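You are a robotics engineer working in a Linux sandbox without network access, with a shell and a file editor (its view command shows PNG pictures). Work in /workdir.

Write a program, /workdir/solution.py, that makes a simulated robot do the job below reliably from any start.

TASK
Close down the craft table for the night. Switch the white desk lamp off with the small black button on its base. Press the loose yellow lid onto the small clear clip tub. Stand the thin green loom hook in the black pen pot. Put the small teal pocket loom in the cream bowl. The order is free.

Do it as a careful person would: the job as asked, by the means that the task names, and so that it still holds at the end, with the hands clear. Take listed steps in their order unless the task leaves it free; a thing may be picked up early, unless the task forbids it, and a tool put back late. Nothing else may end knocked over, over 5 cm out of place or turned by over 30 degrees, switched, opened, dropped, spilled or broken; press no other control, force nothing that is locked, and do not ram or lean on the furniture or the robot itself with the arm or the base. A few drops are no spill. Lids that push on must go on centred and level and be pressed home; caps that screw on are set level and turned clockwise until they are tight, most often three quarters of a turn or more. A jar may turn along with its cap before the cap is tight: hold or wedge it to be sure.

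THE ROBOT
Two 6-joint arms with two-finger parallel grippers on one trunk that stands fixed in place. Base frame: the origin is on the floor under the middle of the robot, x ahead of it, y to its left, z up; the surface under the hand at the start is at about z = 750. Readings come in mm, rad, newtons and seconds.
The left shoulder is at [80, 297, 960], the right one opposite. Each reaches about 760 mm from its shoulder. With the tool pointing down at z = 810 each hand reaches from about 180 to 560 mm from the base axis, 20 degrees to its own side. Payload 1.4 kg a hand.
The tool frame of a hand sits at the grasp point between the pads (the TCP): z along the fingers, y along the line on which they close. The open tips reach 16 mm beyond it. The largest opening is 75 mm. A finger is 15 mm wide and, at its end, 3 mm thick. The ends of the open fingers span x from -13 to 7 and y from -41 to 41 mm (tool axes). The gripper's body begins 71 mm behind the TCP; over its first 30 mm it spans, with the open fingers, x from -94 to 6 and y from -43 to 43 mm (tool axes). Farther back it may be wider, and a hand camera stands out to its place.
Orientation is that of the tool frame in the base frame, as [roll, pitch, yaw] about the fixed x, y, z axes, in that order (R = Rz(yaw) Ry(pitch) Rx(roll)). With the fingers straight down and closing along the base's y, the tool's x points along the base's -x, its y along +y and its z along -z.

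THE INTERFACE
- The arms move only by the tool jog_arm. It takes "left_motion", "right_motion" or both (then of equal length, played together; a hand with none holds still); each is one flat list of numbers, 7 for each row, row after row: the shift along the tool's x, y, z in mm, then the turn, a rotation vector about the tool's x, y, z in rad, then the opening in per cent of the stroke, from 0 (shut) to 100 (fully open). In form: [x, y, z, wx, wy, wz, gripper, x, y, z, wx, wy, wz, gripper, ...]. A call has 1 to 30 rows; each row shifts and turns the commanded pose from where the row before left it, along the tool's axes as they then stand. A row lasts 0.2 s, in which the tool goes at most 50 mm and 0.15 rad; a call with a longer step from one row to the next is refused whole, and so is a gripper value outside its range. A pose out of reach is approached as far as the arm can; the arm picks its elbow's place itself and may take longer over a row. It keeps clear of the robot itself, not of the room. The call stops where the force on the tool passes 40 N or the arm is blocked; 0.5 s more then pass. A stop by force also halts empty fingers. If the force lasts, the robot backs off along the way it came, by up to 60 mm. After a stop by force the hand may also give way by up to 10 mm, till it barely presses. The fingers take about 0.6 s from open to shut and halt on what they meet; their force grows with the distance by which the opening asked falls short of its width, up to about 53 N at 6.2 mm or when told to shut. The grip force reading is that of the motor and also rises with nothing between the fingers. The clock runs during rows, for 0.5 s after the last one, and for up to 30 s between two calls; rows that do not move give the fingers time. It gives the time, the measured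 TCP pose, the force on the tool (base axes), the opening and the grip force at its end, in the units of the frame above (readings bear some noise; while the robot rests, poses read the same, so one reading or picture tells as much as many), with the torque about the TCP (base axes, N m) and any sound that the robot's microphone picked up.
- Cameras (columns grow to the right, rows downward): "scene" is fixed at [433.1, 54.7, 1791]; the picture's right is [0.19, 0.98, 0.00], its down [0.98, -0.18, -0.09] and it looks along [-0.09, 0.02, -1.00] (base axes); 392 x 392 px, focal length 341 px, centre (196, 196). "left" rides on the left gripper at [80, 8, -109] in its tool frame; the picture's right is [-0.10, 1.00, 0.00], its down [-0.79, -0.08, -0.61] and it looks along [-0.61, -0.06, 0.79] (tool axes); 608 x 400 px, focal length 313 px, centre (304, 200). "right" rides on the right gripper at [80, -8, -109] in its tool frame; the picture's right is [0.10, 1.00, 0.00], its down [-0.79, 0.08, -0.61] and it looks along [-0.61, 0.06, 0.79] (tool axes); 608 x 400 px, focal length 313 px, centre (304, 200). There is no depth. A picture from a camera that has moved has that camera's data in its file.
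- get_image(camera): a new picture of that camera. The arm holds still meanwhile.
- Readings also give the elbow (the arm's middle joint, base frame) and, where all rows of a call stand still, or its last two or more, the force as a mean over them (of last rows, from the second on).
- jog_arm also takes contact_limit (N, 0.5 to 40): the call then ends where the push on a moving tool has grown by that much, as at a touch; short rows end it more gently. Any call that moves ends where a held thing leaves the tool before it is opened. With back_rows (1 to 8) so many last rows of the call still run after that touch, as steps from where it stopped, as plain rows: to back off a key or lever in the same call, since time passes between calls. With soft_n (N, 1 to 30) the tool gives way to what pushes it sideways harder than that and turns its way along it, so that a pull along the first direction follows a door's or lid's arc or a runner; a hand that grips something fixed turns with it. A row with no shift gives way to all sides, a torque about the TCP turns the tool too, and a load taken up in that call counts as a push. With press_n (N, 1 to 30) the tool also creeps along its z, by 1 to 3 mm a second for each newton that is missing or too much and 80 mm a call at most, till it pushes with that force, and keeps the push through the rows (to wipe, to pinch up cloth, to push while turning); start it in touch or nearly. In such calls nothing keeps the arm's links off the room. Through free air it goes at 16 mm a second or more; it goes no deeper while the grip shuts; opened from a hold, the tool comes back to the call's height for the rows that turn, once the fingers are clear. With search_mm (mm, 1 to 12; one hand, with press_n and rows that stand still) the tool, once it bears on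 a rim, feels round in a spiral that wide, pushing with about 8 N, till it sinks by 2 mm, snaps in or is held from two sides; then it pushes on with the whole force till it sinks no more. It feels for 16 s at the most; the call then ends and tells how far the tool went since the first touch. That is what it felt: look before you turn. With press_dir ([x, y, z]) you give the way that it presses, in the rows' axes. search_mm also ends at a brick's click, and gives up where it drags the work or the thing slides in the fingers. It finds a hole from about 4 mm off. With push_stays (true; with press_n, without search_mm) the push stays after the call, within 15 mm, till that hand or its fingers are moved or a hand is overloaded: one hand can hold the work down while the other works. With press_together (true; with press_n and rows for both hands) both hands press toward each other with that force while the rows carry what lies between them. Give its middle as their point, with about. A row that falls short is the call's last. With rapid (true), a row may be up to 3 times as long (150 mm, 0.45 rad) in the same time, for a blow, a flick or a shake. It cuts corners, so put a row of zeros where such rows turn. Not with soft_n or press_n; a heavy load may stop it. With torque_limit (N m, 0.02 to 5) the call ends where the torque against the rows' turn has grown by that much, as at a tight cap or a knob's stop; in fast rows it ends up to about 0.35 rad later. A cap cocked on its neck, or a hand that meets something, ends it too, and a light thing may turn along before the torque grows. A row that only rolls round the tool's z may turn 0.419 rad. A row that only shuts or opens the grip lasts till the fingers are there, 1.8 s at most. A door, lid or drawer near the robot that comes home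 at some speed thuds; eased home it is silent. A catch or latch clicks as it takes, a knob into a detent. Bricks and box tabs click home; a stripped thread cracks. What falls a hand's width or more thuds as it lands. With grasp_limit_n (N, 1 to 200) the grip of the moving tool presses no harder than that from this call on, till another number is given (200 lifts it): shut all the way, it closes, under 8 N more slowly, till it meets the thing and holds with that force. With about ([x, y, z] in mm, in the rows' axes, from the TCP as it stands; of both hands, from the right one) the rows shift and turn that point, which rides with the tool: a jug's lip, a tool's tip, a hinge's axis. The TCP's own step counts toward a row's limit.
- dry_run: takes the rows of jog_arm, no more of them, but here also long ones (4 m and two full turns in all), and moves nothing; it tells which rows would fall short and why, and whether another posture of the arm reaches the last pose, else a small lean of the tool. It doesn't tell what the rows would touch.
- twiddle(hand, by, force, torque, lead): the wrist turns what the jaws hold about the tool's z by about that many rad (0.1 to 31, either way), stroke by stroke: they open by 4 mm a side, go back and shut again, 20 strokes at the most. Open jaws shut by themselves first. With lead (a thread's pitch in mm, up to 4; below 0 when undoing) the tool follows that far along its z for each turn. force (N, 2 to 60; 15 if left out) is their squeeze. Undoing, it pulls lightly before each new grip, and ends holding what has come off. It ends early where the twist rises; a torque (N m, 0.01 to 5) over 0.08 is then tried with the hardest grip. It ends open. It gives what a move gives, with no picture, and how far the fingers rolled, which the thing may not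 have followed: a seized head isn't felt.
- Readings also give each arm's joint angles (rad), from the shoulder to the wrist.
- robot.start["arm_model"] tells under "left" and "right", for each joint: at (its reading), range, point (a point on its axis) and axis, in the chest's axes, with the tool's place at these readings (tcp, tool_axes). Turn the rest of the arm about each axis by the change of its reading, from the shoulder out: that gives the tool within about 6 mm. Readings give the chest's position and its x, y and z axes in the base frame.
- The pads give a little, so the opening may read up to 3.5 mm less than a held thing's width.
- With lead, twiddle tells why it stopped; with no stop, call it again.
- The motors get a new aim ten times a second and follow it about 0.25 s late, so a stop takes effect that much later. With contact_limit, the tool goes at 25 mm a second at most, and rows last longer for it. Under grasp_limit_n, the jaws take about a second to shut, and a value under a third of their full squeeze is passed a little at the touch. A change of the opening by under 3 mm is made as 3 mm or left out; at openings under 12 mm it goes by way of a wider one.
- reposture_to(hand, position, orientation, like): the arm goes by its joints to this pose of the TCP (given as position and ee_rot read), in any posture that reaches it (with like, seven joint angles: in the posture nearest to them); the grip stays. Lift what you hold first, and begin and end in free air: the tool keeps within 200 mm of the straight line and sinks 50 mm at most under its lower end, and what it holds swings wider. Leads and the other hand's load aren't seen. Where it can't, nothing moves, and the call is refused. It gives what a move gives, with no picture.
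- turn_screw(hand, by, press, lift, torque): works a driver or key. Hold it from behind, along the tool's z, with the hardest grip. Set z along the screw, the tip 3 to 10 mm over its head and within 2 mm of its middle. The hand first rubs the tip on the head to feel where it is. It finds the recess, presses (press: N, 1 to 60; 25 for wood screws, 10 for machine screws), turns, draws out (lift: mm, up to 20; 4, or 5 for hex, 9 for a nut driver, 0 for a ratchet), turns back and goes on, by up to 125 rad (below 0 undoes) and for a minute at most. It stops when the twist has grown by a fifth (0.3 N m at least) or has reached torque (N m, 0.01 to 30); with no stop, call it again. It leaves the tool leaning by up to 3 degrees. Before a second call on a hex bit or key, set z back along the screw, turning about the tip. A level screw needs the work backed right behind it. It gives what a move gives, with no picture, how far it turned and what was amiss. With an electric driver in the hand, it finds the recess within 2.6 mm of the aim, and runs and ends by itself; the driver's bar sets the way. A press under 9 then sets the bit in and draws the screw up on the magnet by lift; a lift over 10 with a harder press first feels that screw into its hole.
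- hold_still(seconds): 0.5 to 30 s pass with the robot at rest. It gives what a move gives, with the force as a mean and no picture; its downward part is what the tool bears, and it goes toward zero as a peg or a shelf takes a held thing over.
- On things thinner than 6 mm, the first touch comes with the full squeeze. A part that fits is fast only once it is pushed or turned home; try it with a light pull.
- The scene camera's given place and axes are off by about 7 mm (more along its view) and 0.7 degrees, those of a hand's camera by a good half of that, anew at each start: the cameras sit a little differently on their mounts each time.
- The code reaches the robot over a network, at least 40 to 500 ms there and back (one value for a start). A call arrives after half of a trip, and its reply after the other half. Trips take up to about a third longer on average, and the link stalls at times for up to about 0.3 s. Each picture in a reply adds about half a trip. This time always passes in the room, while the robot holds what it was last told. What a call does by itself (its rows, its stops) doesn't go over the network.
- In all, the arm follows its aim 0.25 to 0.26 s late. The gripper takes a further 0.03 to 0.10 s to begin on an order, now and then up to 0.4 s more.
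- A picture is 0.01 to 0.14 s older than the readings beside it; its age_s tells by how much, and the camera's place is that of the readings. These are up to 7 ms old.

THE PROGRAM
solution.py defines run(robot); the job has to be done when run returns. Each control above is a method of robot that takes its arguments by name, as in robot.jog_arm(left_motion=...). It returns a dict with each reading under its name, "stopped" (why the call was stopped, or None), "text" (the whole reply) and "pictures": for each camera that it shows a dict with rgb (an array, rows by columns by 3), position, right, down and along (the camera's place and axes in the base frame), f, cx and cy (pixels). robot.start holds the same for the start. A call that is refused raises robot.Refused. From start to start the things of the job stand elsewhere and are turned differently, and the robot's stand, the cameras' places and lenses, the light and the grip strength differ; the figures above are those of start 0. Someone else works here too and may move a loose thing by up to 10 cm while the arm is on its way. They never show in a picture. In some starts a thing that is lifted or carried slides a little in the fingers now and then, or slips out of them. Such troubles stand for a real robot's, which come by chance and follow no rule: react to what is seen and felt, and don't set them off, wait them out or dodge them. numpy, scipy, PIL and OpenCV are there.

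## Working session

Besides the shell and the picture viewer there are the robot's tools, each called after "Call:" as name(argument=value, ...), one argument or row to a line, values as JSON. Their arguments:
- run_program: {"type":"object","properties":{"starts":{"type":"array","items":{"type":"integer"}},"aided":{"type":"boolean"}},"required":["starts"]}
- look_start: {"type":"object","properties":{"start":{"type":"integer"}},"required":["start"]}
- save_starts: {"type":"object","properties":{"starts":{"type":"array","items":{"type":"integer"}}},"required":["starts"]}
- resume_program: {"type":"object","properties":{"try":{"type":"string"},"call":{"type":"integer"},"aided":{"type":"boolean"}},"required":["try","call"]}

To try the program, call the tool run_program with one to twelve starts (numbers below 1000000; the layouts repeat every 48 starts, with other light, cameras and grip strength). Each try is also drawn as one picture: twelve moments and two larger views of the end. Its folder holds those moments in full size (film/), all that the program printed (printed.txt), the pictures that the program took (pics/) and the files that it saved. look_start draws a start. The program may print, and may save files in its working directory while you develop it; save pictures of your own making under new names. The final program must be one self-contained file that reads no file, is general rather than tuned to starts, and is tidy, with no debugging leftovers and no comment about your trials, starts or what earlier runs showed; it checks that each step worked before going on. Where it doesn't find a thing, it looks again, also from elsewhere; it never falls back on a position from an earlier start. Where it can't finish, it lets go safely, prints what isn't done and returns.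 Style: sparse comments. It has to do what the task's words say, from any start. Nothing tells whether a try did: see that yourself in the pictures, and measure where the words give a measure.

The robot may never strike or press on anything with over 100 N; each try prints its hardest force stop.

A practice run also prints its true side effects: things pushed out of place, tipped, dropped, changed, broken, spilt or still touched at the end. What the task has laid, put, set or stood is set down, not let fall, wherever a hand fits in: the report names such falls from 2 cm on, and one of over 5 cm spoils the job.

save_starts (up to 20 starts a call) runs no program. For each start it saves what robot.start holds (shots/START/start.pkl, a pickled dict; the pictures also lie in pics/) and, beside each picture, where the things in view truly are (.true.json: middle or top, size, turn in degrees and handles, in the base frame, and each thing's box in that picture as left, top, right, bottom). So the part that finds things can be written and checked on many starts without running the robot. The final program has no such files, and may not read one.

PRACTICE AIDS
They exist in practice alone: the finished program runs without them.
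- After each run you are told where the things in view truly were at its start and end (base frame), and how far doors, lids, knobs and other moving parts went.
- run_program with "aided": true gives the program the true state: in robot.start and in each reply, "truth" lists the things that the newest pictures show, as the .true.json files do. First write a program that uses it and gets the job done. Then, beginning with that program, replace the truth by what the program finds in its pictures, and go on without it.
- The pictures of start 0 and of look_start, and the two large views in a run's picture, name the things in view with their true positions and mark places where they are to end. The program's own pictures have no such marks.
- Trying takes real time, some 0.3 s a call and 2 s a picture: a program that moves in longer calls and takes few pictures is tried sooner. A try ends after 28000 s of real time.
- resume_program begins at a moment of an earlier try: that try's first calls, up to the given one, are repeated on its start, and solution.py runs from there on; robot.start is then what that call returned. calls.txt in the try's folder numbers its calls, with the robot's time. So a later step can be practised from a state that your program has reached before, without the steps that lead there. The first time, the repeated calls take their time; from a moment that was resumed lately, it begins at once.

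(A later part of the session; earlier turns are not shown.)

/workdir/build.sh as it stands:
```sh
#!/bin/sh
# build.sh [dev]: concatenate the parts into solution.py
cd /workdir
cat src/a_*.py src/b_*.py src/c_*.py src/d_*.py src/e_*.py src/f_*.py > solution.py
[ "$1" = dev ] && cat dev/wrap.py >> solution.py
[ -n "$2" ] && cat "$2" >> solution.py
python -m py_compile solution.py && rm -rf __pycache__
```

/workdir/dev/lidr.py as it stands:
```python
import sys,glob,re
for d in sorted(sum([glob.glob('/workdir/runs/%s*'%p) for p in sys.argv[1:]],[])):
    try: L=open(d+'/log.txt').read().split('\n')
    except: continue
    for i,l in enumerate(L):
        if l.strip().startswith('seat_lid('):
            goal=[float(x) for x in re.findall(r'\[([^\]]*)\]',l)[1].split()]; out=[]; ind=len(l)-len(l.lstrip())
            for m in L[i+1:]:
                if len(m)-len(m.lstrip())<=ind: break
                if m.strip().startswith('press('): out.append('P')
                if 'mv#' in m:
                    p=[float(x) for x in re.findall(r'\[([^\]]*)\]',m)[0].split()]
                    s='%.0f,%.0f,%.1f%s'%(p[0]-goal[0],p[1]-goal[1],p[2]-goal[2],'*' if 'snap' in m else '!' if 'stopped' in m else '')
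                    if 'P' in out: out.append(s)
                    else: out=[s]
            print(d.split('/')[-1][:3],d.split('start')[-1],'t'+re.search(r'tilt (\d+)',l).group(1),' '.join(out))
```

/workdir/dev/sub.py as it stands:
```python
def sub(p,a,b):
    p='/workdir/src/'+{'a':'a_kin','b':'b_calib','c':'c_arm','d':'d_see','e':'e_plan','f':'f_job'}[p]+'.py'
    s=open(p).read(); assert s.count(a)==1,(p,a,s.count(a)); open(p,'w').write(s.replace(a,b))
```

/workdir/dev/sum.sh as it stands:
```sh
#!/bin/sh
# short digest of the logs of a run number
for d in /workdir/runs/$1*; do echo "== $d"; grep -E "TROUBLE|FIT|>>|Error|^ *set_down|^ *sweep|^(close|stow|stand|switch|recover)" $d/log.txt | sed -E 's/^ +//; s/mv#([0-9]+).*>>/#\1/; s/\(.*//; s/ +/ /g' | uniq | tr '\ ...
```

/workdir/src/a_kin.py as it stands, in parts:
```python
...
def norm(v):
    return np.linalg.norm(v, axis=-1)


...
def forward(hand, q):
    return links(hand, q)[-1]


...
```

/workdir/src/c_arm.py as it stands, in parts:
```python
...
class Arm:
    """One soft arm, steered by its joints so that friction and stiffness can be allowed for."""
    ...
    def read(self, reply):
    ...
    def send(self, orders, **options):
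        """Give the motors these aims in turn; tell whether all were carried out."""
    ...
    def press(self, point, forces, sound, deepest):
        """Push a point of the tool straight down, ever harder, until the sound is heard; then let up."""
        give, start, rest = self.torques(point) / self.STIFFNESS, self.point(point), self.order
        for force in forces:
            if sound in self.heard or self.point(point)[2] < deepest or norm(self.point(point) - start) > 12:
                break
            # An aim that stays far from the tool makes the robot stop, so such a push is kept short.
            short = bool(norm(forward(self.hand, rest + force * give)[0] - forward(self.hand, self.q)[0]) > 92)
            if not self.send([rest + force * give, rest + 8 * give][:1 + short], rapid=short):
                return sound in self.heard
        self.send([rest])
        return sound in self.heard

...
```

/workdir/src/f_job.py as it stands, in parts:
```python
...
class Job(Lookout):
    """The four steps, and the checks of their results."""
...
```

```bash
cd /workdir; d=runs/056_start121; ls $d; grep -n -i -B12 -A22 "out of reach" $d/log.txt | cut -c1-520 | head -70
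```

```text
calls.txt
film
film.png
log.pkl
log.txt
pics
printed.txt
solution.py
229-   mv#105 l t184 [363.6 250.7 795.1] F [0.  0.3 6.5] o64.6 g23 lag [ -4  25   5  34 -19   1]
230-   mv#106 l t186 [363.8 249.7 794.2] F [-1.3 -0.7  5.9] o64.6 g23 lag [ -4  23   6  39 -15   4]
231-   mv#107 l t186 [366.  249.5 795.4] F [ 4.2 -0.5 -1.5] o64.6 g23 lag [-2 -3  6  2 -1  0]
232-   => 8.42 16.4s
233-  press(left, [ 7.49  0.44 14.79], [5, 9, 14], snap, 761.30) #107
234-   mv#108 l t187 [364.7 250.6 794.2] F [-2.5 -0.6  7. ] o64.6 g23 lag [ 2 13 18 50  5  1]
235-   mv#109 l t188 [363.2 250.1 793. ] F [2.4 0.  7.7] o64.6 g22 lag [-2 25 28 88  5  2]
236-   mv#110 l t189 [358.7 250.5 789.3] F [2.8 0.  8.9] o64.6 g23 lag [ -2  37  39 129   9   3]
237-   mv#111 l t190 [362.6 250.2 792.5] F [-3.   0.2 -0.8] o64.6 g23 lag [ 0 -8 -2  5  3  3]
238-   => False 4.6s
239-  press(left, [ 7.49  0.44 14.79], [14, 19, 24, 29], snap, 761.30) #111
240-   mv#112 l t191 [357.1 250.8 789.5] F [ 0.9  0.9 11.3] o64.6 g22 lag [ -2  41  37 116   9   3]
241:   mv#113 l t192 [355.7 250.9 788. ] F [-0.7 -0.2 10.5] o64.6 g23 lag [0 0 0 0 0 0] >> None ["left hand out of reach, approached as far as the arm can: row 1 (row 1: the arm would meet the robot's body; short by 12.0 mm and 0.035 rad)", 'heard: snap']
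242-   => True 2.2s
243-  => True 25.9s
244- let_go(left, Hold(lid [-2.  -0.1 16.5] tilt 34)) #113
245-  set_grip(left, 78) #113
246-   mv#114 l t193 [321.3 256.5 768.4] F [-0.2  0.7  3.2] o74.6 g0 lag [  0 -28 -30 -74  -4   1]
247:  mv#115 l t193 [321.3 256.5 768.4] F [0.5 0.4 2.6] o74.6 g0 lag [0 0 0 0 0 0] >> None ["left hand out of reach, approached as far as the arm can: row 1 (row 1: the arm would meet the robot's body; short by 34.0 mm and 0.122 rad)"]
248-  TROUBLE a move was cut short
249- TROUBLE a move was cut short
250-recover() #115
251- draw_back() #115
252-  set_grip(left, 84.60) #115
253-   mv#116 l t194 [321.3 256.5 768.4] F [0.8 0.2 2.7] o74.6 g0 lag [0 0 0 0 0 0]
254-  mv#117 l t196 [300.  260.3 810.8] F [ 2.7 -1.2 -3.8] o74.6 g0 lag [ -1 -39 -13 -55  -4  -6]
255-tub_is_closed() #117
256- look(tub, [365.4  250.07   0.  ]) #117
257-  usable_arms() #117
258-   => [left, right] 0.0s
259-  mv#118 l t198 [394.  243.3 851.5] F [-7.5  1.1 -0.9] o74.6 g0 lag [  3 -41 -29 -20   5  -6]
260-  pic 25 left ties 6 slack [ 0.1 -0.2 -0.8 -0.   0.9  0. ]
261-  => [view] 7.3s
262- => True 7.4s
263-stow_loom() #119
264- find(bowl) #119
265-  inspect(bowl, [ 345.64 -173.71]) #119
266-   look(bowl, [ 345.64 -173.71], []) #119
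267-    usable_arms() #119
268-     => [left, right] 0.0s
269-    mv#120 l t202 [251.8 362.9 983.4] F [ 1.  -1.1 -0.3] o74.6 g0 lag [-32 -66  32 -48 -49 -36]
```

```bash
cd /workdir; grep -l "out of reach" runs/05[0-6]*/log.txt; grep -c "out of reach" runs/05[0-6]*/log.txt | grep -v ":0"
```

```text
runs/056_start121/log.txt
runs/056_start121/log.txt:2
```

```bash
cd /workdir; cat src/e_plan.py; sed -n 205,229p runs/056_start121/log.txt | cut -c1-200
```

```text
# ---------------------------------------------------------------- planning

# A thing's pose and a hold are both (position, axes); the hold is the tool's pose in the thing's frame.
LID_SEAT, BOWL_FLOOR = 773.3, 765.0
YAWS = np.arange(0, 360, 15) * DEG
BODIES = {"lid": np.c_[circle(27, 5, 12), np.full(12, 6.0)],
          "loom": np.array([[x, y, 7, 7.0] for x in (-24, -8, 8, 24) for y in (-10, 10)]),
          "hook": np.array([[x, 0, HOOK_RADIUS, 4.0] for x in range(2, 127, 12)])}


def grid(*ranges):
    return np.array(list(itertools.product(*ranges))).T


class Hold:
    """One way to pinch a thing that lies on the table."""

    def __init__(self, kind, along, yaw, tilt, width, opening, cost=0.0, aside=0.0):
        self.kind, self.along, self.width, self.opening, self.aside = kind, along, width, opening, aside
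        self.cost = cost + 0.15 * (tilt / 45) ** 2
        self.rot = aim(yaw * DEG, tilt * DEG)
        self.p = np.array([along, 0, 0]) - self.rot @ [tilt / 11, 0, 11.5]
        self.p[2] = 0.3 - (SHUT_TIP @ self.rot[2]).min()
        self.as_picked = self.p, self.rot

    def tool(self, p, rot):
        return p + rot @ self.p, rot @ self.rot

    def shut_at(self, tool, p, rot):
        """Note where the tool stood as it shut on a thing at this pose; the fingers centre it between them."""
        miss, closing = (tool - p) @ rot - self.p, self.rot[:, 1]
        self.p = self.p + miss - (miss @ closing) * closing
        self.as_picked = self.p, self.rot

    def slide(self, shift, twist):
        """Take it that the thing has moved by this, in its own axes, since it was picked up."""
        back = exp_rot(twist).T
        self.p, self.rot = back @ (self.as_picked[0] - shift), back @ self.as_picked[1]

    def load(self):
        """The thing's balls in the tool frame."""
        return placed(BODIES[self.kind], -self.p @ self.rot, self.rot.T)


def holds(kind):
    tilts = (-30, -16, 0, 10, 20, 28, 36, 42, 47)
    if kind == "lid":
        return [Hold(kind, 0, 0, tilt, 66, 75) for tilt in tilts]
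    if kind == "loom":
        ways = (0, 0, 34, 56, 0), (-18, 0, 34, 56, 0.4), (0, 90, 62, 75, 0.6)
        return [Hold(kind, along, yaw, tilt, *rest) for along, yaw, *rest in ways for tilt in tilts]
    at_butt = [Hold(kind, 8, yaw, tilt, 6, 26) for yaw, tilt in ((180, -33), (180, -26), (0, 45))]
    plain = [Hold(kind, along, yaw, tilt, 6.5, 26, along / 200) for along, yaw, tilt in
             itertools.product((30, 56, 74), (0, 180), (-20, 0, 20, 36))]
    # Where there is no room on one side, the closing fingers draw the hook to the other.
    drawn = [Hold(kind, along, yaw, tilt, 6.5, 66, 1.5, aside) for along, yaw, tilt, aside in
             itertools.product((20, 56, 80), (0, 180), (0, 25), (-22, 22))]
    return at_butt + plain + drawn


def lying(hold, pose):
    """Poses that a thing on the table may have once the fingers have shut on it, each with a cost."""
    spins = {"lid": YAWS, "hook": np.zeros(1), "loom": np.array([0, 180, 14, -14, 194, 166]) * DEG}[hold.kind]
    rot = turn(2, pose[2] + spins)
    return at_height(pose, TABLE) + hold.aside * rot[..., 1], rot, 3 * np.abs(np.sin(spins)) * (hold.kind == "loom")


def goals(kind, where):
    """Poses in which a thing may be let go at its place, each with a cost."""
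    if kind == "lid":
        return np.tile(at_height(where["tub"], LID_SEAT), (len(YAWS), 1)), turn(2, YAWS), np.zeros(len(YAWS))
    if kind == "loom":
        yaw, short, fall, pitch = grid(YAWS, (0, 6, 12), (0, 8, 16, 24, 34), (0, 10 * DEG))
        rot = turn(2, yaw) @ turn(1, -pitch)
        p = at_height(where["bowl"], BOWL_FLOOR) - short[:, None] * rot[..., 0] + (fall + short / 2)[:, None] * UP
        return p, rot, short / 12 + (fall / 12) ** 2 + 5 * pitch
    yaw, fall, lean = grid(np.arange(0, 360, 10) * DEG, (3, 8, 13, 20, 32), np.array([0, 4, 7]) * DEG)
    rot = turn(2, yaw) @ turn(1, np.pi / 2 - lean)
    centre, marker = where["pot"][:2], where["pot"][2:4]
    # The hook's lower part goes down the gap across from the marker.
    gap = at_height(centre + 7 * unit(centre - marker), POT_FLOOR + 35) + fall[:, None] * UP
    return gap - rot @ [HOOK_LENGTH - 35, 0, HOOK_RADIUS], rot, (fall / 14) ** 2 + 3 * lean


def pencil_balls(pose, bottom=866):
    return np.array([[*pose[:2] + (eraser - pose[:2]) * (z - 560) / 361, z, 5]
                     for eraser in (pose[4:6], pose[6:]) for z in np.arange(922, bottom, -7)])


def pen_balls(pose):
    """The marker, and the ring in which the pens lean."""
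    ring = np.r_[circle(35, 890, 28), circle(33, 876, 20)] + at_height(pose, 0)
    return np.r_[[[*pose[2:4], z, 11] for z in (868, 881)], np.c_[ring, np.full(len(ring), 6.0)]]


def lamp_balls(pose):
    balls = np.array([[-120, 188, 1085, 100], [-99, 156, 1190, 70], [-40, 60, 1110, 55], [27, -36, 1020, 60],
                      [15, -20, 930, 45], [8, -10, 860, 35], [0, 0, 795, 27]], float)
    return placed(balls, at_height(middle("lamp", pose), 0), turn(2, pose[2]))


def chest_posts(pose):
    """The chest of drawers beyond the table's end, on the side of the lamp's shade, and what stands on it."""
    posts = np.array([[x, 460, 0, 100, 865] for x in (-180, -100, -20, 60)] + [[-55, 560, 0, 100, 990]], float)
    return np.c_[middle("lamp", pose) + (posts[:, :3] @ turn(2, pose[2]).T)[:, :2], posts[:, 3:]]


class Planner:
    """Chooses arms and holds that are in reach and clear of the other things."""

    HOME = {"lid": "tub", "loom": "bowl", "hook": "pot"}

    def __init__(self, room, where):
        self.room, self.where, self.tried = room, where, []

    def rate(self, arm, p, rot, cost, way_in, without, opening, every=False, reserve=1.0):
        """Costs of tool poses that are reached over the given offsets; infinite where they won't do."""
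        q = arm.joints(p + way_in, rot)
        near_limit = np.maximum(0, 0.3 - np.minimum(q - LOW, HIGH - q)).sum(axis=-1).max(axis=0)
        stretched = np.maximum(0, 0.9 - q[..., 2]).max(axis=0)
        cost = cost + 3 * near_limit + 2 * stretched + 0.05 * norm(q[0, :, 4:] - [np.pi / 2, 0]) ** 2
        usable = np.flatnonzero(in_range(q, 0.042 + 0.018 * reserve).all(axis=0))
        usable, result = usable[np.argsort(cost[usable])], np.full(len(p), np.inf)
        for first in range(0, len(usable), 24):
            group = usable[first:first + 24]
            if not every and cost[group[0]] > result.min():
                break
            gap = self.room.clearance(arm, q[:, group], ("arm", "clutter", *without), opening, EMPTY).min(axis=0)
            result[group] = np.where(gap > 2 * reserve, cost[group] + 5 / np.clip(gap, 2, 12) - 5 / 12, np.inf)
        return result

    def on_table(self, arm, hold, poses, every=False):
        p, rot = hold.tool(*poses[:2])
        way_in = np.array([0 * p, 25 * UP + 0 * p, 12 * UP - 55 * rot[..., 2]])
        return self.rate(arm, p, rot, poses[2] + hold.cost, way_in, [hold.kind], hold.opening, every)

    def at_home(self, arm, hold, like=None, reserve=1.0):
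        """Cost and tool pose of the best way to bring a held thing to its place, if possible turned like this."""
        *poses, cost = goals(hold.kind, self.where)
        p, rot = hold.tool(*poses)
        if like is not None:
            cost = cost + 8 * norm(log_rot(rot @ like.T))
        way_in = np.array([0, 30, 145 if hold.kind == "hook" else 45])[:, None, None] * UP
        without, opening = [hold.kind, self.HOME[hold.kind]], min(hold.width + 10, STROKE)
        cost = self.rate(arm, p, rot, cost, way_in, without, opening, reserve=reserve)
        return cost.min(), p[cost.argmin()], rot[cost.argmin()]

    def fetch(self, kind, spots):
        """Arm, hold and choice of its lying poses, and a pose on the table if the thing has to go there first."""
        ways = [(arm, hold) for arm in self.room.arms.values() for hold in holds(kind)]
        picks = [self.on_table(arm, hold, lying(hold, self.where[kind])) for arm, hold in ways]
        first = np.array([costs.min() + self.tried.count((kind, i)) for i, costs in enumerate(picks)])
        last = np.array([self.at_home(arm, hold)[0] for arm, hold in ways])
        best, cost, stop = (first + last).argmin(), (first + last).min(), None
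        if cost > 3 and spots is not None and len(spots):
            p = np.repeat(spots, 12, axis=0)
            stops = p, turn(2, np.tile(YAWS[::2], len(spots))), norm(p[:, :2] - self.where[kind][:2]) / 800
            if kind == "hook":
                stops = p - HOOK_LENGTH / 2 * stops[1][..., 0], *stops[1:]
            useful = (first <= np.sort(first)[7]) & (first < np.inf) | (last <= np.sort(last)[7]) & (last < np.inf)
            between = np.array([self.on_table(arm, hold, stops, True) if use else np.full(len(p), np.inf)
                                for (arm, hold), use in zip(ways, useful)])
            there, onward = first[:, None] + between, last[:, None] + between
            total = 0.5 * there.min(axis=0) + onward.min(axis=0) + 1
            if total.min() < cost:
                i = total.argmin()
                best, cost, stop = there[:, i].argmin(), total[i], (stops[0][i], stops[1][i])
        if cost == np.inf:
            raise Trouble(f"the {kind} cannot be brought to its place")
        self.tried.append((kind, best))
        return *ways[best], picks[best].argmin(), stop

    def poke(self, spot, without):
        """Arm, tool pose and touching point of the shut fingers for a push down on a spot."""
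        found = []
        for arm in self.room.arms.values():
            yaw, tilt, roll = DEG * grid(range(-30, 31, 5), np.arange(30, 81, 2.5), (-30, 30, -45, 45, -90, 90))
            outward = bearing(spot - shoulder(arm.hand))
            rot = aim(outward + yaw, tilt, roll)
            lowest = np.exp(-rot[:, 2] @ SHUT_TIP.T)
            point = lowest @ SHUT_TIP / lowest.sum(axis=1, keepdims=True)
            p = spot - apply(rot, point)
            way_in = np.array([0 * p - 3.5 * heading(outward), 45 * UP - 55 * rot[..., 2]])
            # The flat of a finger may cling to what it presses, so its edge is preferred.
            flat, farthest = np.abs(rot[:, 2, 1]), arm.joints(p + 5 * heading(outward), rot)
            cost = 0.5 * tilt ** 2 + np.abs(yaw) + 0.5 * flat + 1.2 * (flat > 0.68) + 8 * shaky(farthest)
            cost = self.rate(arm, p, rot, cost, way_in, without, 0)
            found.append((cost.min(), arm, p[cost.argmin()], rot[cost.argmin()], point[cost.argmin()]))
        cost, *best = min(found, key=lambda entry: entry[0])
        if cost == np.inf:
            raise Trouble("the spot to press is out of reach")
        return best
  => False 19.4s
 mv#93 l t170 [364.5 250.  822.5] F [-0.1  0.4 -5.3] o64.6 g23 lag [ -2 -10 -15  17  -3  -3]
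 bring(left, Hold(lid [-2.1  0.  17.6] tilt 28)) #93
  mv#94 l t172 [390.7 245.5 847.5] F [-5.8  2.1 -0.4] o64.6 g22 lag [  6   7 -10   8   6   8]
  pic 23 left ties 6 slack [-0.1  0.1  0.2  0.1  0.2  0.1]
  see_hold(left, Hold(lid [-2.1  0.  17.6] tilt 28), view) #95
   => 1.20 0.0s
  measure([view], tub, [365.56 250.33   0.  ]) #95
   => [365.4  250.07   0.  ] 0.1s
  => [[363.39 250.49 789.76], R(z=[ 0.54 -0.16 -0.83])] 3.2s
 mv#96 l t175 [363.4 248.1 812.2] F [ 2.2 -1.  -1.8] o64.6 g23 lag [ -7 -10  10 -11 -10  -6]
 pic 24 left ties 6 slack [ 0.2 -0.9  0.7 -0.6 -0.1  0.1]
 see_hold(left, Hold(lid [-2.  -0.1 16.5] tilt 34), view) #97
  => 0.00 0.0s
 seat_lid(left, Hold(lid [-2.  -0.1 16.5] tilt 34), [361.22 250.84 789.76], R(z=[ 0.54 -0.16 -0.83])) #97
  mv#98 l t178 [361.6 250.5 800.8] F [ 0.1 -1.7  2.2] o64.6 g23 lag [ -6   3  10 -10  -6  -5]
  settle(left, [361.22 250.84 800.76], R(z=[ 0.54 -0.16 -0.83]), 0.80) #98
  lower(left, [361.22 250.84 785.76], R(z=[ 0.54 -0.16 -0.83])) #98
   mv#99 l t179 [359.6 252.2 797.4] F [-2.9  0.1  2.7] o64.6 g23 lag [ 0  3  2 -3 -2 -1]
   mv#100 l t180 [362.2 250.1 796.1] F [-2.5  0.7  2.1] o64.6 g22 lag [ 1  3 -7 -1 -5 -3]
   mv#101 l t181 [362.9 251.6 795.4] F [-1.4  0.1  3.4] o64.6 g23 lag [2 7 3 5 0 2]
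   mv#102 l t182 [362.9 250.9 795.2] F [-2.4  0.7  4.4] o64.6 g23 lag [  0  12   4  15 -11   0]
   mv#103 l t183 [363.5 252.  795.1] F [-2.1  0.3  5.1] o64.6 g23 lag [ 1 16  5 20 -9 12]
   mv#104 l t184 [363.6 250.5 795.1] F [-2.1  1.1  5.8] o64.6 g23 lag [ 2 20  6 25 -6 10]
   mv#105 l t184 [363.6 250.7 795.1] F [0.  0.3 6.5] o64.6 g23 lag [ -4  25   5  34 -19   1]
```

```bash
cd /workdir; cat src/a_kin.py; grep -n "^113\|^ *113\|^112\|^ *112" runs/056_start121/calls.txt | cut -c1-400
```

```text
"""Close down the craft table: lid on the tub, loom in the bowl, hook in the pot, lamp off.

Lengths are in mm, angles in rad. The arms are calibrated on the spot from the grain of the
table top, so that things and hands are known in one frame.
"""
import copy
import itertools

import cv2
import numpy as np
from scipy.optimize import least_squares
from scipy.spatial.distance import cdist
from scipy.spatial.transform import Rotation

TABLE = 750.0
HANDS = ("left", "right")
SIDE = {"left": 1, "right": -1}
OTHER = {"left": "right", "right": "left"}
UP = np.array([0.0, 0.0, 1.0])
DEG = np.pi / 180


class Trouble(Exception):
    """A step did not work out."""


# ---------------------------------------------------------------- kinematics

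JOINTS = [0, 1, 3, 4, 5, 6]
# The elbow is straight at 0.24, and can't be steered well near that.
LOW = np.array([-2.583, -1.536, 0.36, -1.536, 0.035, -2.059])
HIGH = np.array([3.019, 2.059, 3.054, 1.536, 3.107, 2.059])
FLANGE = np.array([[0.0, 0, 1], [0, 1, 0], [-1, 0, 0]])
WRIST_TO_TCP = np.array([44.0, 0, 166.4])
STROKE = 75.0


def turn(axis, angle):
    """Rotation matrices about x, y or z (0, 1, 2), for any array of angles."""
    i, j = (axis + 1) % 3, (axis + 2) % 3
    m = np.zeros(np.shape(angle) + (3, 3))
    m[..., axis, axis] = 1
    m[..., i, i] = m[..., j, j] = np.cos(angle)
    m[..., j, i] = np.sin(angle)
    m[..., i, j] = -m[..., j, i]
    return m


def exp_rot(v):
    return Rotation.from_rotvec(v).as_matrix()


def log_rot(m):
    return Rotation.from_matrix(m).as_rotvec()


def apply(m, v):
    return np.einsum("...ij,...j->...i", m, v)


def unit(v):
    return v / np.linalg.norm(v, axis=-1, keepdims=True)


def norm(v):
    return np.linalg.norm(v, axis=-1)


def heading(angle):
    return np.array([np.cos(angle), np.sin(angle), 0.0])


def bearing(v):
    return np.arctan2(v[1], v[0])


def wrap(angle):
    return (angle + np.pi) % (2 * np.pi) - np.pi


def at_height(p, z):
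    return np.array([p[0], p[1], z])


def shoulder(hand):
    return np.array([60.0, 300.0 * SIDE[hand], 960.0])


def aim(yaw, tilt=0.0, roll=0.0):
    """Tool axes with the fingers down, swung by tilt towards yaw, then rolled."""
    return turn(2, yaw) @ turn(1, -tilt) @ np.diag([-1.0, 1, -1]) @ turn(2, roll)


def links(hand, q):
    """Origins and axes of upper arm, forearm, wrist and tool."""
    s = SIDE[hand]
    base = turn(2, -s * q[..., 0])
    p1, r1 = shoulder(hand) + 20 * base[..., 0], base @ turn(1, q[..., 1])
    p2, r2 = p1 + 264 * r1[..., 2], r1 @ turn(1, q[..., 2] - np.pi / 2)
    p3, r3 = p2 + r2 @ [245.0, 0, 60], r2 @ turn(1, q[..., 3])
    r4 = r3 @ turn(2, s * (q[..., 4] - np.pi / 2)) @ turn(0, -s * q[..., 5]) @ FLANGE
    return (p1, r1), (p2, r2), (p3, r3), (p3 + 74 * r3[..., 0] + r4 @ WRIST_TO_TCP, r4)


def forward(hand, q):
    return links(hand, q)[-1]


def inverse(hand, p, rot):
    """Elbow-up joint angles for a tool pose; NaN where it is too far."""
    s = SIDE[hand]
    w = p - rot @ WRIST_TO_TCP - shoulder(hand)
    swing = np.arctan2(w[..., 1], w[..., 0])
    m = turn(2, -swing) @ rot @ FLANGE.T
    pitch = np.arctan2(-m[..., 2, 0], m[..., 0, 0])
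    x = np.hypot(w[..., 0], w[..., 1]) - 20 - 74 * np.cos(pitch)
    z = w[..., 2] + 74 * np.sin(pitch)
    upper, fore = 264.0, np.hypot(245, 60)
    cosine = (x * x + z * z - upper ** 2 - fore ** 2) / (2 * upper * fore)
    bend = np.arccos(np.where(np.abs(cosine) <= 1, cosine, np.nan))
    q2 = np.arctan2(x, z) - np.arctan2(fore * np.sin(bend), upper + fore * np.cos(bend))
    q3 = bend + np.arctan2(60, 245)
    q5 = s * np.arcsin(np.clip(m[..., 1, 0], -1, 1)) + np.pi / 2
    q6 = s * np.arctan2(m[..., 1, 2], m[..., 1, 1])
    return np.stack([-s * swing, q2, q3, pitch - q2 - q3 + np.pi / 2, q5, q6], axis=-1)


def burden(q):
    """Rough measures of the weight that shoulder, elbow and wrist bear."""
    fore = q[..., 1] + q[..., 2] - np.pi / 2
    wrist = np.cos(fore + q[..., 3]) * (0.55 + 0.45 * np.sin(q[..., 4]))
    elbow = 0.3 * wrist + np.cos(fore - 0.24)
    return np.stack([0.4 * elbow + 0.7 * np.sin(q[..., 1]), elbow, wrist], axis=-1)


def in_range(q, margin=0.04):
    return np.all((q > LOW + margin) & (q < HIGH - margin), axis=-1)


def shaky(q):
    """By how much the elbow is too straight for the arm to keep steady."""
    return np.maximum(0, 0.75 - np.nan_to_num(q[..., 2]))


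def jacobian(hand, q):
    """Shift and turn of the tool for each joint, 6 x 6."""
    p, rot = forward(hand, q)
    moved, turned = forward(hand, q + 1e-5 * np.eye(6))
    return np.hstack([moved - p, log_rot(turned @ rot.T)]).T / 1e-5

112:112 190.9 s jog_arm
113:113 191.7 s jog_arm
```

```bash
cd /workdir; cat > /tmp/e.py <<'EOF'
exec(open('dev/sub.py').read())
sub('a', "import itertools\n", "import itertools\nimport re\n")
sub('c', """            # An aim that stays far from the tool makes the robot stop, so such a push is kept short.
            short = bool(norm(forward(self.hand, rest + force * give)[0] - forward(self.hand, self.q)[0]) > 92)
            if not self.send([rest + force * give, rest + 8 * give][:1 + short], rapid=short):
                return sound in self.heard
""", """            last, push = self.order, rest + force * give
            lead, step = norm(forward(self.hand, np.array([self.q, last]))[0] - forward(self.hand, push)[0])
            # An aim that stays far from the tool makes the robot stop, so such a push is kept short.
            brief = bool(lead > 92)
            if not self.send([push, rest + 8 * give][:1 + brief], rapid=brief):
                missing = re.search(r"short by ([\\d.]+) mm", self.reply["text"])
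                if self.reply["stopped"] or not missing:
                    return sound in self.heard
                # The robot keeps the nearest aim that it can take, so the push is still on.
                self.order = push + (last - push) * min(float(missing[1]) / max(step, 0.1), 1)
                break
""")
EOF
python /tmp/e.py; sed -i 's/\bbrief = bool(lead > 92)/quick = bool(lead > 92)/; s/\[:1 + brief\], rapid=brief/[:1 + quick], rapid=quick/' src/c_arm.py; grep -n -A22 "def press" src/c_arm.py; ./build.sh dev
```

```text
178:    def press(self, point, forces, sound, deepest):
179-        """Push a point of the tool straight down, ever harder, until the sound is heard; then let up."""
180-        give, start, rest = self.torques(point) / self.STIFFNESS, self.point(point), self.order
181-        for force in forces:
182-            if sound in self.heard or self.point(point)[2] < deepest or norm(self.point(point) - start) > 12:
183-                break
184-            last, push = self.order, rest + force * give
185-            lead, step = norm(forward(self.hand, np.array([self.q, last]))[0] - forward(self.hand, push)[0])
186-            # An aim that stays far from the tool makes the robot stop, so such a push is kept short.
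187-            quick = bool(lead > 92)
188-            if not self.send([push, rest + 8 * give][:1 + quick], rapid=quick):
189-                missing = re.search(r"short by ([\d.]+) mm", self.reply["text"])
190-                if self.reply["stopped"] or not missing:
191-                    return sound in self.heard
192-                # The robot keeps the nearest aim that it can take, so the push is still on.
193-                self.order = push + (last - push) * min(float(missing[1]) / max(step, 0.1), 1)
194-                break
195-        self.send([rest])
196-        return sound in self.heard
197-
198-    def set_grip(self, opening, **options):
199-        self.grip = float(np.clip(100 * opening / STROKE, 0, 100))
200-        self.send([self.order], **options)
```

Call:
run_program(
  starts=[121,169,96,98],
)

```text
start 121: the program ran to its end; ended at 335 s after 193 calls; force stops 0; side effects: none; picture: runs/057_start121/film.png
truly, at the start (base frame, mm): desk lamp switch middle [770.0, 133.0, 772.0], slid to -0.0 (shut 0.0, open 2.0); clip tub middle [362.0, 253.0, 765.0], turned 98.0 degrees; spare loom hook middle [418.0, 77.0, 753.0], turned 143.0 degrees; pen pot top [254.0, -6.0, 754.0], turned 178.0 degrees; pocket loom middle [508.0, 83.0, 761.0], turned 99.0 degrees; sorting bowl top [346.0, -171.0, 757.0], turned -5.0 degrees; pencil middle [237.0, -33.0, 839.0], turned 59.0 degrees; pen middle [267.0, -31.0, 825.0], turned 114.0 degrees; pencil middle [270.0, 21.0, 839.0], turned -120.0 degrees; pen middle [226.0, -4.0, 825.0], turned 0.0 degrees; marker pen middle [271.0, -9.0, 821.0], turned -75.0 degrees; pen middle [239.0, 19.0, 825.0], turned -62.0 degrees; pen pot middle [254.0, -6.0, 799.0], turned 178.0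 degrees; C-clip middle [351.0, 245.0, 755.0], turned 164.0 degrees; C-clip middle [364.0, 240.0, 755.0], turned -21.0 degrees; C-clip middle [350.0, 258.0, 755.0], turned -88.0 degrees
truly, at the end (base frame, mm): desk lamp switch middle [770.0, 133.0, 772.0], slid to -0.0 (shut 0.0, open 2.0); spare loom hook middle [264.0, 2.0, 810.0], turned -161.0 degrees; pen pot top [254.0, -6.0, 754.0], turned 178.0 degrees; pocket loom middle [347.0, -172.0, 776.0], turned 151.0 degrees; sorting bowl top [346.0, -171.0, 757.0], turned -6.0 degrees; lid middle [366.0, 252.0, 778.0], turned -90.0 degrees; sorting bowl middle [346.0, -171.0, 769.0], turned -6.0 degrees; kitchen scale middle [350.0, -600.0, 759.0], turned -90.0 degrees; pencil middle [237.0, -33.0, 839.0], turned 59.0 degrees; kitchen scale tare button middle [264.0, -655.0, 769.0], slid to -0.0 (shut 0.0, open 2.0); pen middle [267.0, -31.0, 825.0], turned 114.0 degrees; pencil middle [270.0, 21.0, 839.0], turned -120.0 degrees; pen middle [239.0, 19.0, 825.0], turned -62.0 degrees; marker pen middle [271.0, -9.0, 821.0], turned -75.0 degrees; pen middle [226.0, -4.0, 825.0], turned 0.0 degrees; loom hook middle [588.0, -392.0, 753.0], turned 48.0 degrees
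truly, parts that move: desk lamp switch slides from 0 (shut) to 2 (open) mm: -0 at the start, -0 to 1.1 on the way, -0 at the end; band drawer slides from 0 (shut) to 280 (open) mm: 0 at the start, 0 to 0 on the way, 0 at the end; kitchen scale tare button slides from 0 (shut) to 2 (open) mm: -0 at the start, -0 to -0 on the way, -0 at the end
All done.

start 169: the program ran to its end; ended at 367 s after 202 calls; force stops 0; side effects: none; picture: runs/057_start169/film.png
truly, at the start (base frame, mm): desk lamp switch middle [770.0, 133.0, 772.0], slid to -0.0 (shut 0.0, open 2.0); clip tub middle [362.0, 253.0, 765.0], turned 98.0 degrees; spare loom hook middle [418.0, 77.0, 753.0], turned 143.0 degrees; pen pot top [254.0, -6.0, 754.0], turned 178.0 degrees; pocket loom middle [508.0, 83.0, 761.0], turned 99.0 degrees; sorting bowl top [346.0, -171.0, 757.0], turned -5.0 degrees; pencil middle [237.0, -33.0, 839.0], turned 59.0 degrees; pen middle [267.0, -31.0, 825.0], turned 114.0 degrees; pencil middle [270.0, 21.0, 839.0], turned -120.0 degrees; pen middle [226.0, -4.0, 825.0], turned 0.0 degrees; marker pen middle [271.0, -9.0, 821.0], turned -75.0 degrees; pen middle [239.0, 19.0, 825.0], turned -62.0 degrees; pen pot middle [254.0, -6.0, 799.0], turned 178.0 degrees; C-clip middle [351.0, 245.0, 755.0], turned 164.0 degrees; C-clip middle [364.0, 240.0, 755.0], turned -21.0 degrees; C-clip middle [350.0, 258.0, 755.0], turned -88.0 degrees
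truly, at the end (base frame, mm): desk lamp switch middle [770.0, 133.0, 772.0], slid to -0.0 (shut 0.0, open 2.0); spare loom hook middle [252.0, -11.0, 806.0], turned 142.0 degrees; pocket loom middle [346.0, -173.0, 776.0], turned 150.0 degrees; sorting bowl top [346.0, -171.0, 757.0], turned -6.0 degrees; lid middle [362.0, 252.0, 778.0], turned -101.0 degrees; sorting bowl middle [346.0, -171.0, 769.0], turned -6.0 degrees; kitchen scale middle [350.0, -600.0, 759.0], turned -90.0 degrees; pencil middle [237.0, -33.0, 839.0], turned 59.0 degrees; pen middle [266.0, -32.0, 825.0], turned 107.0 degrees; kitchen scale tare button middle [264.0, -655.0, 769.0], slid to -0.0 (shut 0.0, open 2.0); pencil middle [270.0, 21.0, 839.0], turned -120.0 degrees; pen middle [239.0, 19.0, 825.0], turned -62.0 degrees; pen middle [226.0, -4.0, 825.0], turned 0.0 degrees; marker pen middle [271.0, -8.0, 822.0], turned -125.0 degrees; pen pot middle [254.0, -6.0, 799.0], turned 178.0 degrees; loom hook middle [588.0, -392.0, 753.0], turned 48.0 degrees
truly, parts that move: desk lamp switch slides from 0 (shut) to 2 (open) mm: -0 at the start, -0 to 1.4 on the way, -0 at the end; band drawer slides from 0 (shut) to 280 (open) mm: 0 at the start, 0 to 0 on the way, 0 at the end; kitchen scale tare button slides from 0 (shut) to 2 (open) mm: -0 at the start, -0 to -0 on the way, -0 at the end
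All done.

start 96: the program ran to its end; ended at 389 s after 214 calls; force stops 0; side effects: none; picture: runs/057_start96/film.png
truly, at the start (base frame, mm): desk lamp switch middle [720.0, 183.0, 772.0], slid to -0.0 (shut 0.0, open 2.0); clip tub middle [405.0, 211.0, 765.0], turned 87.0 degrees; spare loom hook middle [296.0, 222.0, 753.0], turned 163.0 degrees; pen pot top [231.0, 38.0, 754.0], turned -31.0 degrees; pocket loom middle [393.0, 111.0, 761.0], turned -169.0 degrees; sorting bowl top [374.0, -54.0, 757.0], turned 108.0 degrees; pen middle [232.0, 9.0, 825.0], turned 89.0 degrees; pencil middle [203.0, 22.0, 839.0], turned 31.0 degrees; pen middle [255.0, 23.0, 825.0], turned 151.0 degrees; pencil middle [259.0, 54.0, 839.0], turned -150.0 degrees; pen middle [232.0, 66.0, 825.0], turned -95.0 degrees; marker pen middle [218.0, 48.0, 821.0], turned 75.0 degrees; pen pot middle [231.0, 38.0, 799.0], turned -31.0 degrees; C-clip middle [394.0, 218.0, 755.0], turned -99.0 degrees; C-clip middle [393.0, 205.0, 755.0], turned 153.0 degrees; sorting bowl middle [374.0, -54.0, 769.0], turned 108.0 degrees
truly, at the end (base frame, mm): desk lamp switch middle [720.0, 183.0, 772.0], slid to -0.0 (shut 0.0, open 2.0); clip tub middle [407.0, 210.0, 765.0], turned 86.0 degrees; spare loom hook middle [242.0, 25.0, 813.0], turned 131.0 degrees; pen pot top [231.0, 38.0, 754.0], turned -31.0 degrees; pocket loom middle [374.0, -54.0, 776.0], turned 75.0 degrees; sorting bowl top [374.0, -54.0, 757.0], turned 108.0 degrees; kitchen scale middle [300.0, -550.0, 759.0], turned -90.0 degrees; lid middle [407.0, 210.0, 778.0], turned -118.0 degrees; kitchen scale tare button middle [214.0, -605.0, 769.0], slid to -0.0 (shut 0.0, open 2.0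); pen middle [232.0, 66.0, 825.0], turned -95.0 degrees; pencil middle [259.0, 54.0, 839.0], turned -150.0 degrees; loose blue loom band middle [444.0, -521.0, 751.0]; loose blue loom band middle [467.0, -519.0, 752.0]; marker pen middle [207.0, 39.0, 821.0], turned 44.0 degrees; loom hook middle [538.0, -342.0, 753.0], turned 48.0 degrees; pencil middle [204.0, 21.0, 839.0], turned 37.0 degrees
truly, parts that move: desk lamp switch slides from 0 (shut) to 2 (open) mm: -0 at the start, -0 to -0 on the way, -0 at the end; kitchen scale tare button slides from 0 (shut) to 2 (open) mm: -0 at the start, -0 to -0 on the way, -0 at the end
All done.

start 98: the program ran to its end; ended at 341 s after 193 calls; force stops 0; side effects: none; picture: runs/057_start98/film.png
truly, at the start (base frame, mm): desk lamp switch middle [770.0, 133.0, 772.0], slid to -0.0 (shut 0.0, open 2.0); clip tub middle [477.0, 178.0, 765.0], turned -171.0 degrees; spare loom hook middle [355.0, 303.0, 753.0], turned -95.0 degrees; pen pot top [341.0, 30.0, 754.0], turned 90.0 degrees; pocket loom middle [358.0, 128.0, 761.0], turned -53.0 degrees; sorting bowl top [382.0, -152.0, 757.0], turned -18.0 degrees; pencil middle [313.0, 46.0, 839.0], turned -29.0 degrees; pen middle [316.0, 16.0, 825.0], turned 26.0 degrees; pencil middle [369.0, 15.0, 839.0], turned 152.0 degrees; marker pen middle [339.0, 13.0, 821.0], turned -163.0 degrees; pen middle [342.0, 58.0, 825.0], turned -88.0 degrees; pen middle [365.0, 45.0, 825.0], turned -150.0 degrees; pen pot middle [341.0, 30.0, 799.0], turned 90.0 degrees; sorting bowl middle [382.0, -152.0, 769.0], turned -18.0 degrees; lid middle [590.0, 200.0, 755.0], turned -90.0 degrees
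truly, at the end (base frame, mm): desk lamp switch middle [770.0, 133.0, 772.0], slid to -0.0 (shut 0.0, open 2.0); spare loom hook middle [329.0, 29.0, 807.0], turned 82.0 degrees; pen pot top [341.0, 30.0, 754.0], turned 90.0 degrees; pocket loom middle [383.0, -153.0, 776.0], turned -45.0 degrees; sorting bowl top [382.0, -153.0, 757.0], turned -18.0 degrees; sorting bowl middle [382.0, -153.0, 769.0], turned -18.0 degrees; kitchen scale middle [350.0, -600.0, 759.0], turned -90.0 degrees; pencil middle [313.0, 46.0, 839.0], turned -29.0 degrees; pen middle [342.0, 58.0, 825.0], turned -88.0 degrees; lid middle [477.0, 177.0, 778.0], turned -127.0 degrees; kitchen scale tare button middle [264.0, -655.0, 769.0], slid to -0.0 (shut 0.0, open 2.0); pen middle [365.0, 45.0, 825.0], turned -150.0 degrees; pen middle [316.0, 16.0, 825.0], turned 26.0 degrees; pencil middle [369.0, 15.0, 839.0], turned 153.0 degrees; marker pen middle [340.0, 13.0, 822.0], turned 180.0 degrees; pen pot middle [341.0, 30.0, 799.0], turned 90.0 degrees
truly, parts that move: desk lamp switch slides from 0 (shut) to 2 (open) mm: -0 at the start, -0 to 1.1 on the way, -0 at the end; band drawer slides from 0 (shut) to 280 (open) mm: 0 at the start, 0 to 0 on the way, 0 at the end; kitchen scale tare button slides from 0 (shut) to 2 (open) mm: -0 at the start, -0 to -0 on the way, -0 at the end
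All done.
```

```bash
cd /workdir; sh dev/sum.sh 057 200; for s in 121 169; do echo == $s; grep -n "press(left, \[ *[0-9.-]* *[0-9.-]* *1[0-9]\|snap\|out of reach\|seat_lid" runs/057_start$s/log.txt | cut -c1-260; done; python dev/lidr.py 057 | tail -40
```

```text
== /workdir/runs/057_start121
sweep;switch_off;#53 None ['heard: click'];close_tub;#94 None ['heard: snap'];stow_loom;stand_hook;set_down;

== /workdir/runs/057_start169
sweep;switch_off;#57 None ['heard: click'];close_tub;#98 None ['heard: snap'];stow_loom;stand_hook;set_down;

== /workdir/runs/057_start96
sweep;switch_off;#48 None ['heard: click'];close_tub;#87 None ['heard: snap'];stow_loom;stand_hook;set_down;

== /workdir/runs/057_start98
sweep;switch_off;#78 None ['heard: click'];close_tub;#119 None ['heard: snap'];stow_loom;stand_hook;

== 121
107: press(left, [ 7.5  -2.88 15.7 ], arr(14,), click, 768.00) #46
185: seat_lid(left, Hold(lid [-2.7  0.  16.5] tilt 28), [361.54 251.06 789.79], R(z=[ 0.45 -0.12 -0.88])) #78
200:  press(left, [ 5.38  0.   15.81], [5, 9, 14], snap, 761.30) #89
206:  press(left, [ 5.38  0.   15.81], [14, 19, 24, 29], snap, 761.30) #93
207:   mv#94 l t156 [362.5 251.  789.5] F [-3.   0.9 12.9] o65.0 g22 lag [ -2  45  36 103   4   2] >> None ['heard: snap']
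== 169
109: press(left, [ 7.5  -2.88 15.7 ], arr(14,), click, 768.00) #48
188: seat_lid(left, Hold(lid [-3.2  0.  17. ] tilt 28), [360.69 250.82 790.27], R(z=[ 0.45 -0.12 -0.88])) #81
203:  press(left, [ 5.17  0.   16.47], [5, 9, 14], snap, 761.30) #92
209:  press(left, [ 5.17  0.   16.47], [14, 19, 24, 29], snap, 761.30) #96
211:   mv#98 l t172 [357.8 250.8 789. ] F [ 1.1  0.8 16. ] o65.2 g22 lag [ -2  65  42 133   2   3] >> None ['heard: snap']
057 121 t28 3,1,2.5 P 3,0,1.8 2,1,1.5 1,1,0.7 4,1,2.4 P 1,-0,-0.3* 4,-0,1.3
057 169 t28 4,0,1.9 P 2,-0,1.5 2,0,1.1 0,0,0.4 3,0,2.0 P -1,-0,0.7 -3,-0,-1.3* 1,0,0.9
057 96 t20 2,-1,1.3 P 1,-0,0.5 1,0,-0.3 -1,-1,-1.6* 1,-1,0.5
057 98 t20 2,-0,0.8 P 2,-0,0.0 1,-0,-0.9 -1,0,-3.0* 0,-1,0.2
```

```bash
cd /workdir; cat > dev/x_oor.py <<'EOF'

_press2 = Arm.press
def press2(self, point, forces, sound, deepest):
    if sound == "snap" and forces[0] > 10:
        _press2(self, point, (14, 19, 24, 29, 34), "zzz", deepest - 5); return "snap" in self.heard
    return _press2(self, point, forces, sound, deepest)
Arm.press = press2
_seat2 = Job.seat_lid
def seat2(self, arm, hold, p, rot):
    ok = _seat2(self, arm, hold, p, rot)
    return ok
Job.switch_off = lambda self: None
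Job.lamp_is_off = lambda self: True
Job.stow_loom = lambda self: None
Job.loom_is_stowed = lambda self: True
Job.stand_hook = lambda self: None
Job.hook_is_in_pot = lambda self: True
EOF
./build.sh dev dev/x_oor.py
```

```text
(no output)
```

Call:
run_program(
  starts=[121,169],
)

```text
start 121: the program ran to its end; ended at 137 s after 72 calls; force stops 0; side effects: none; picture: runs/058_start121/film.png
truly, at the start (base frame, mm): desk lamp switch middle [770.0, 133.0, 772.0], slid to -0.0 (shut 0.0, open 2.0); clip tub middle [362.0, 253.0, 765.0], turned 98.0 degrees; spare loom hook middle [418.0, 77.0, 753.0], turned 143.0 degrees; pen pot top [254.0, -6.0, 754.0], turned 178.0 degrees; pocket loom middle [508.0, 83.0, 761.0], turned 99.0 degrees; sorting bowl top [346.0, -171.0, 757.0], turned -5.0 degrees; pencil middle [237.0, -33.0, 839.0], turned 59.0 degrees; pen middle [267.0, -31.0, 825.0], turned 114.0 degrees; pencil middle [270.0, 21.0, 839.0], turned -120.0 degrees; pen middle [226.0, -4.0, 825.0], turned 0.0 degrees; marker pen middle [271.0, -9.0, 821.0], turned -75.0 degrees; pen middle [239.0, 19.0, 825.0], turned -62.0 degrees; pen pot middle [254.0, -6.0, 799.0], turned 178.0 degrees; C-clip middle [351.0, 245.0, 755.0], turned 164.0 degrees; C-clip middle [364.0, 240.0, 755.0], turned -21.0 degrees; C-clip middle [350.0, 258.0, 755.0], turned -88.0 degrees
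truly, at the end (base frame, mm): desk lamp switch middle [770.0, 133.0, 772.0], slid to -0.0 (shut 0.0, open 2.0); spare loom hook middle [418.0, 77.0, 753.0], turned 143.0 degrees; pen pot top [254.0, -6.0, 754.0], turned 178.0 degrees; pocket loom middle [508.0, 83.0, 761.0], turned 99.0 degrees; sorting bowl top [346.0, -171.0, 757.0], turned -5.0 degrees; lid middle [364.0, 253.0, 778.0], turned -101.0 degrees; sorting bowl middle [346.0, -171.0, 769.0], turned -5.0 degrees; kitchen scale middle [350.0, -600.0, 759.0], turned -90.0 degrees; pen middle [267.0, -31.0, 825.0], turned 114.0 degrees; kitchen scale tare button middle [264.0, -655.0, 769.0], slid to -0.0 (shut 0.0, open 2.0); pencil middle [270.0, 21.0, 839.0], turned -120.0 degrees; pen middle [239.0, 19.0, 825.0], turned -62.0 degrees; pen middle [226.0, -4.0, 825.0], turned 0.0 degrees; marker pen middle [271.0, -9.0, 821.0], turned -75.0 degrees; pen pot middle [254.0, -6.0, 799.0], turned 178.0 degrees; loom hook middle [588.0, -392.0, 753.0], turned 48.0 degrees
truly, parts that move: desk lamp switch slides from 0 (shut) to 2 (open) mm: -0 at the start, -0 to -0 on the way, -0 at the end; band drawer slides from 0 (shut) to 280 (open) mm: 0 at the start, 0 to 0 on the way, 0 at the end; kitchen scale tare button slides from 0 (shut) to 2 (open) mm: -0 at the start, -0 to -0 on the way, -0 at the end
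All done.

start 169: the program ran to its end; ended at 140 s after 67 calls; force stops 0; side effects: none; picture: runs/058_start169/film.png
truly, at the start (base frame, mm): desk lamp switch middle [770.0, 133.0, 772.0], slid to -0.0 (shut 0.0, open 2.0); clip tub middle [362.0, 253.0, 765.0], turned 98.0 degrees; spare loom hook middle [418.0, 77.0, 753.0], turned 143.0 degrees; pen pot top [254.0, -6.0, 754.0], turned 178.0 degrees; pocket loom middle [508.0, 83.0, 761.0], turned 99.0 degrees; sorting bowl top [346.0, -171.0, 757.0], turned -5.0 degrees; pencil middle [237.0, -33.0, 839.0], turned 59.0 degrees; pen middle [267.0, -31.0, 825.0], turned 114.0 degrees; pencil middle [270.0, 21.0, 839.0], turned -120.0 degrees; pen middle [226.0, -4.0, 825.0], turned 0.0 degrees; marker pen middle [271.0, -9.0, 821.0], turned -75.0 degrees; pen middle [239.0, 19.0, 825.0], turned -62.0 degrees; pen pot middle [254.0, -6.0, 799.0], turned 178.0 degrees; C-clip middle [351.0, 245.0, 755.0], turned 164.0 degrees; C-clip middle [364.0, 240.0, 755.0], turned -21.0 degrees; C-clip middle [350.0, 258.0, 755.0], turned -88.0 degrees
truly, at the end (base frame, mm): desk lamp switch middle [770.0, 133.0, 772.0], slid to -0.0 (shut 0.0, open 2.0); spare loom hook middle [418.0, 77.0, 753.0], turned 143.0 degrees; pocket loom middle [508.0, 83.0, 761.0], turned 99.0 degrees; sorting bowl top [346.0, -171.0, 757.0], turned -5.0 degrees; lid middle [360.0, 254.0, 778.0], turned -99.0 degrees; sorting bowl middle [346.0, -171.0, 769.0], turned -5.0 degrees; kitchen scale middle [350.0, -600.0, 759.0], turned -90.0 degrees; pencil middle [237.0, -33.0, 839.0], turned 59.0 degrees; pen middle [267.0, -31.0, 825.0], turned 114.0 degrees; kitchen scale tare button middle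 [264.0, -655.0, 769.0], slid to -0.0 (shut 0.0, open 2.0); pen middle [239.0, 19.0, 825.0], turned -62.0 degrees; marker pen middle [271.0, -9.0, 821.0], turned -75.0 degrees; pen middle [226.0, -4.0, 825.0], turned 0.0 degrees; pen pot middle [254.0, -6.0, 799.0], turned 178.0 degrees; loom hook middle [588.0, -392.0, 753.0], turned 48.0 degrees
truly, parts that move: desk lamp switch slides from 0 (shut) to 2 (open) mm: -0 at the start, -0 to -0 on the way, -0 at the end; band drawer slides from 0 (shut) to 280 (open) mm: 0 at the start, 0 to 0 on the way, 0 at the end; kitchen scale tare button slides from 0 (shut) to 2 (open) mm: -0 at the start, -0 to -0 on the way, -0 at the end
All done.
```

```bash
cd /workdir; for s in 121 169; do echo == $s; grep -n -A16 "14, 19, 24, 29" runs/058_start$s/log.txt | cut -c1-300; done
```

```text
== 121
== 169
```

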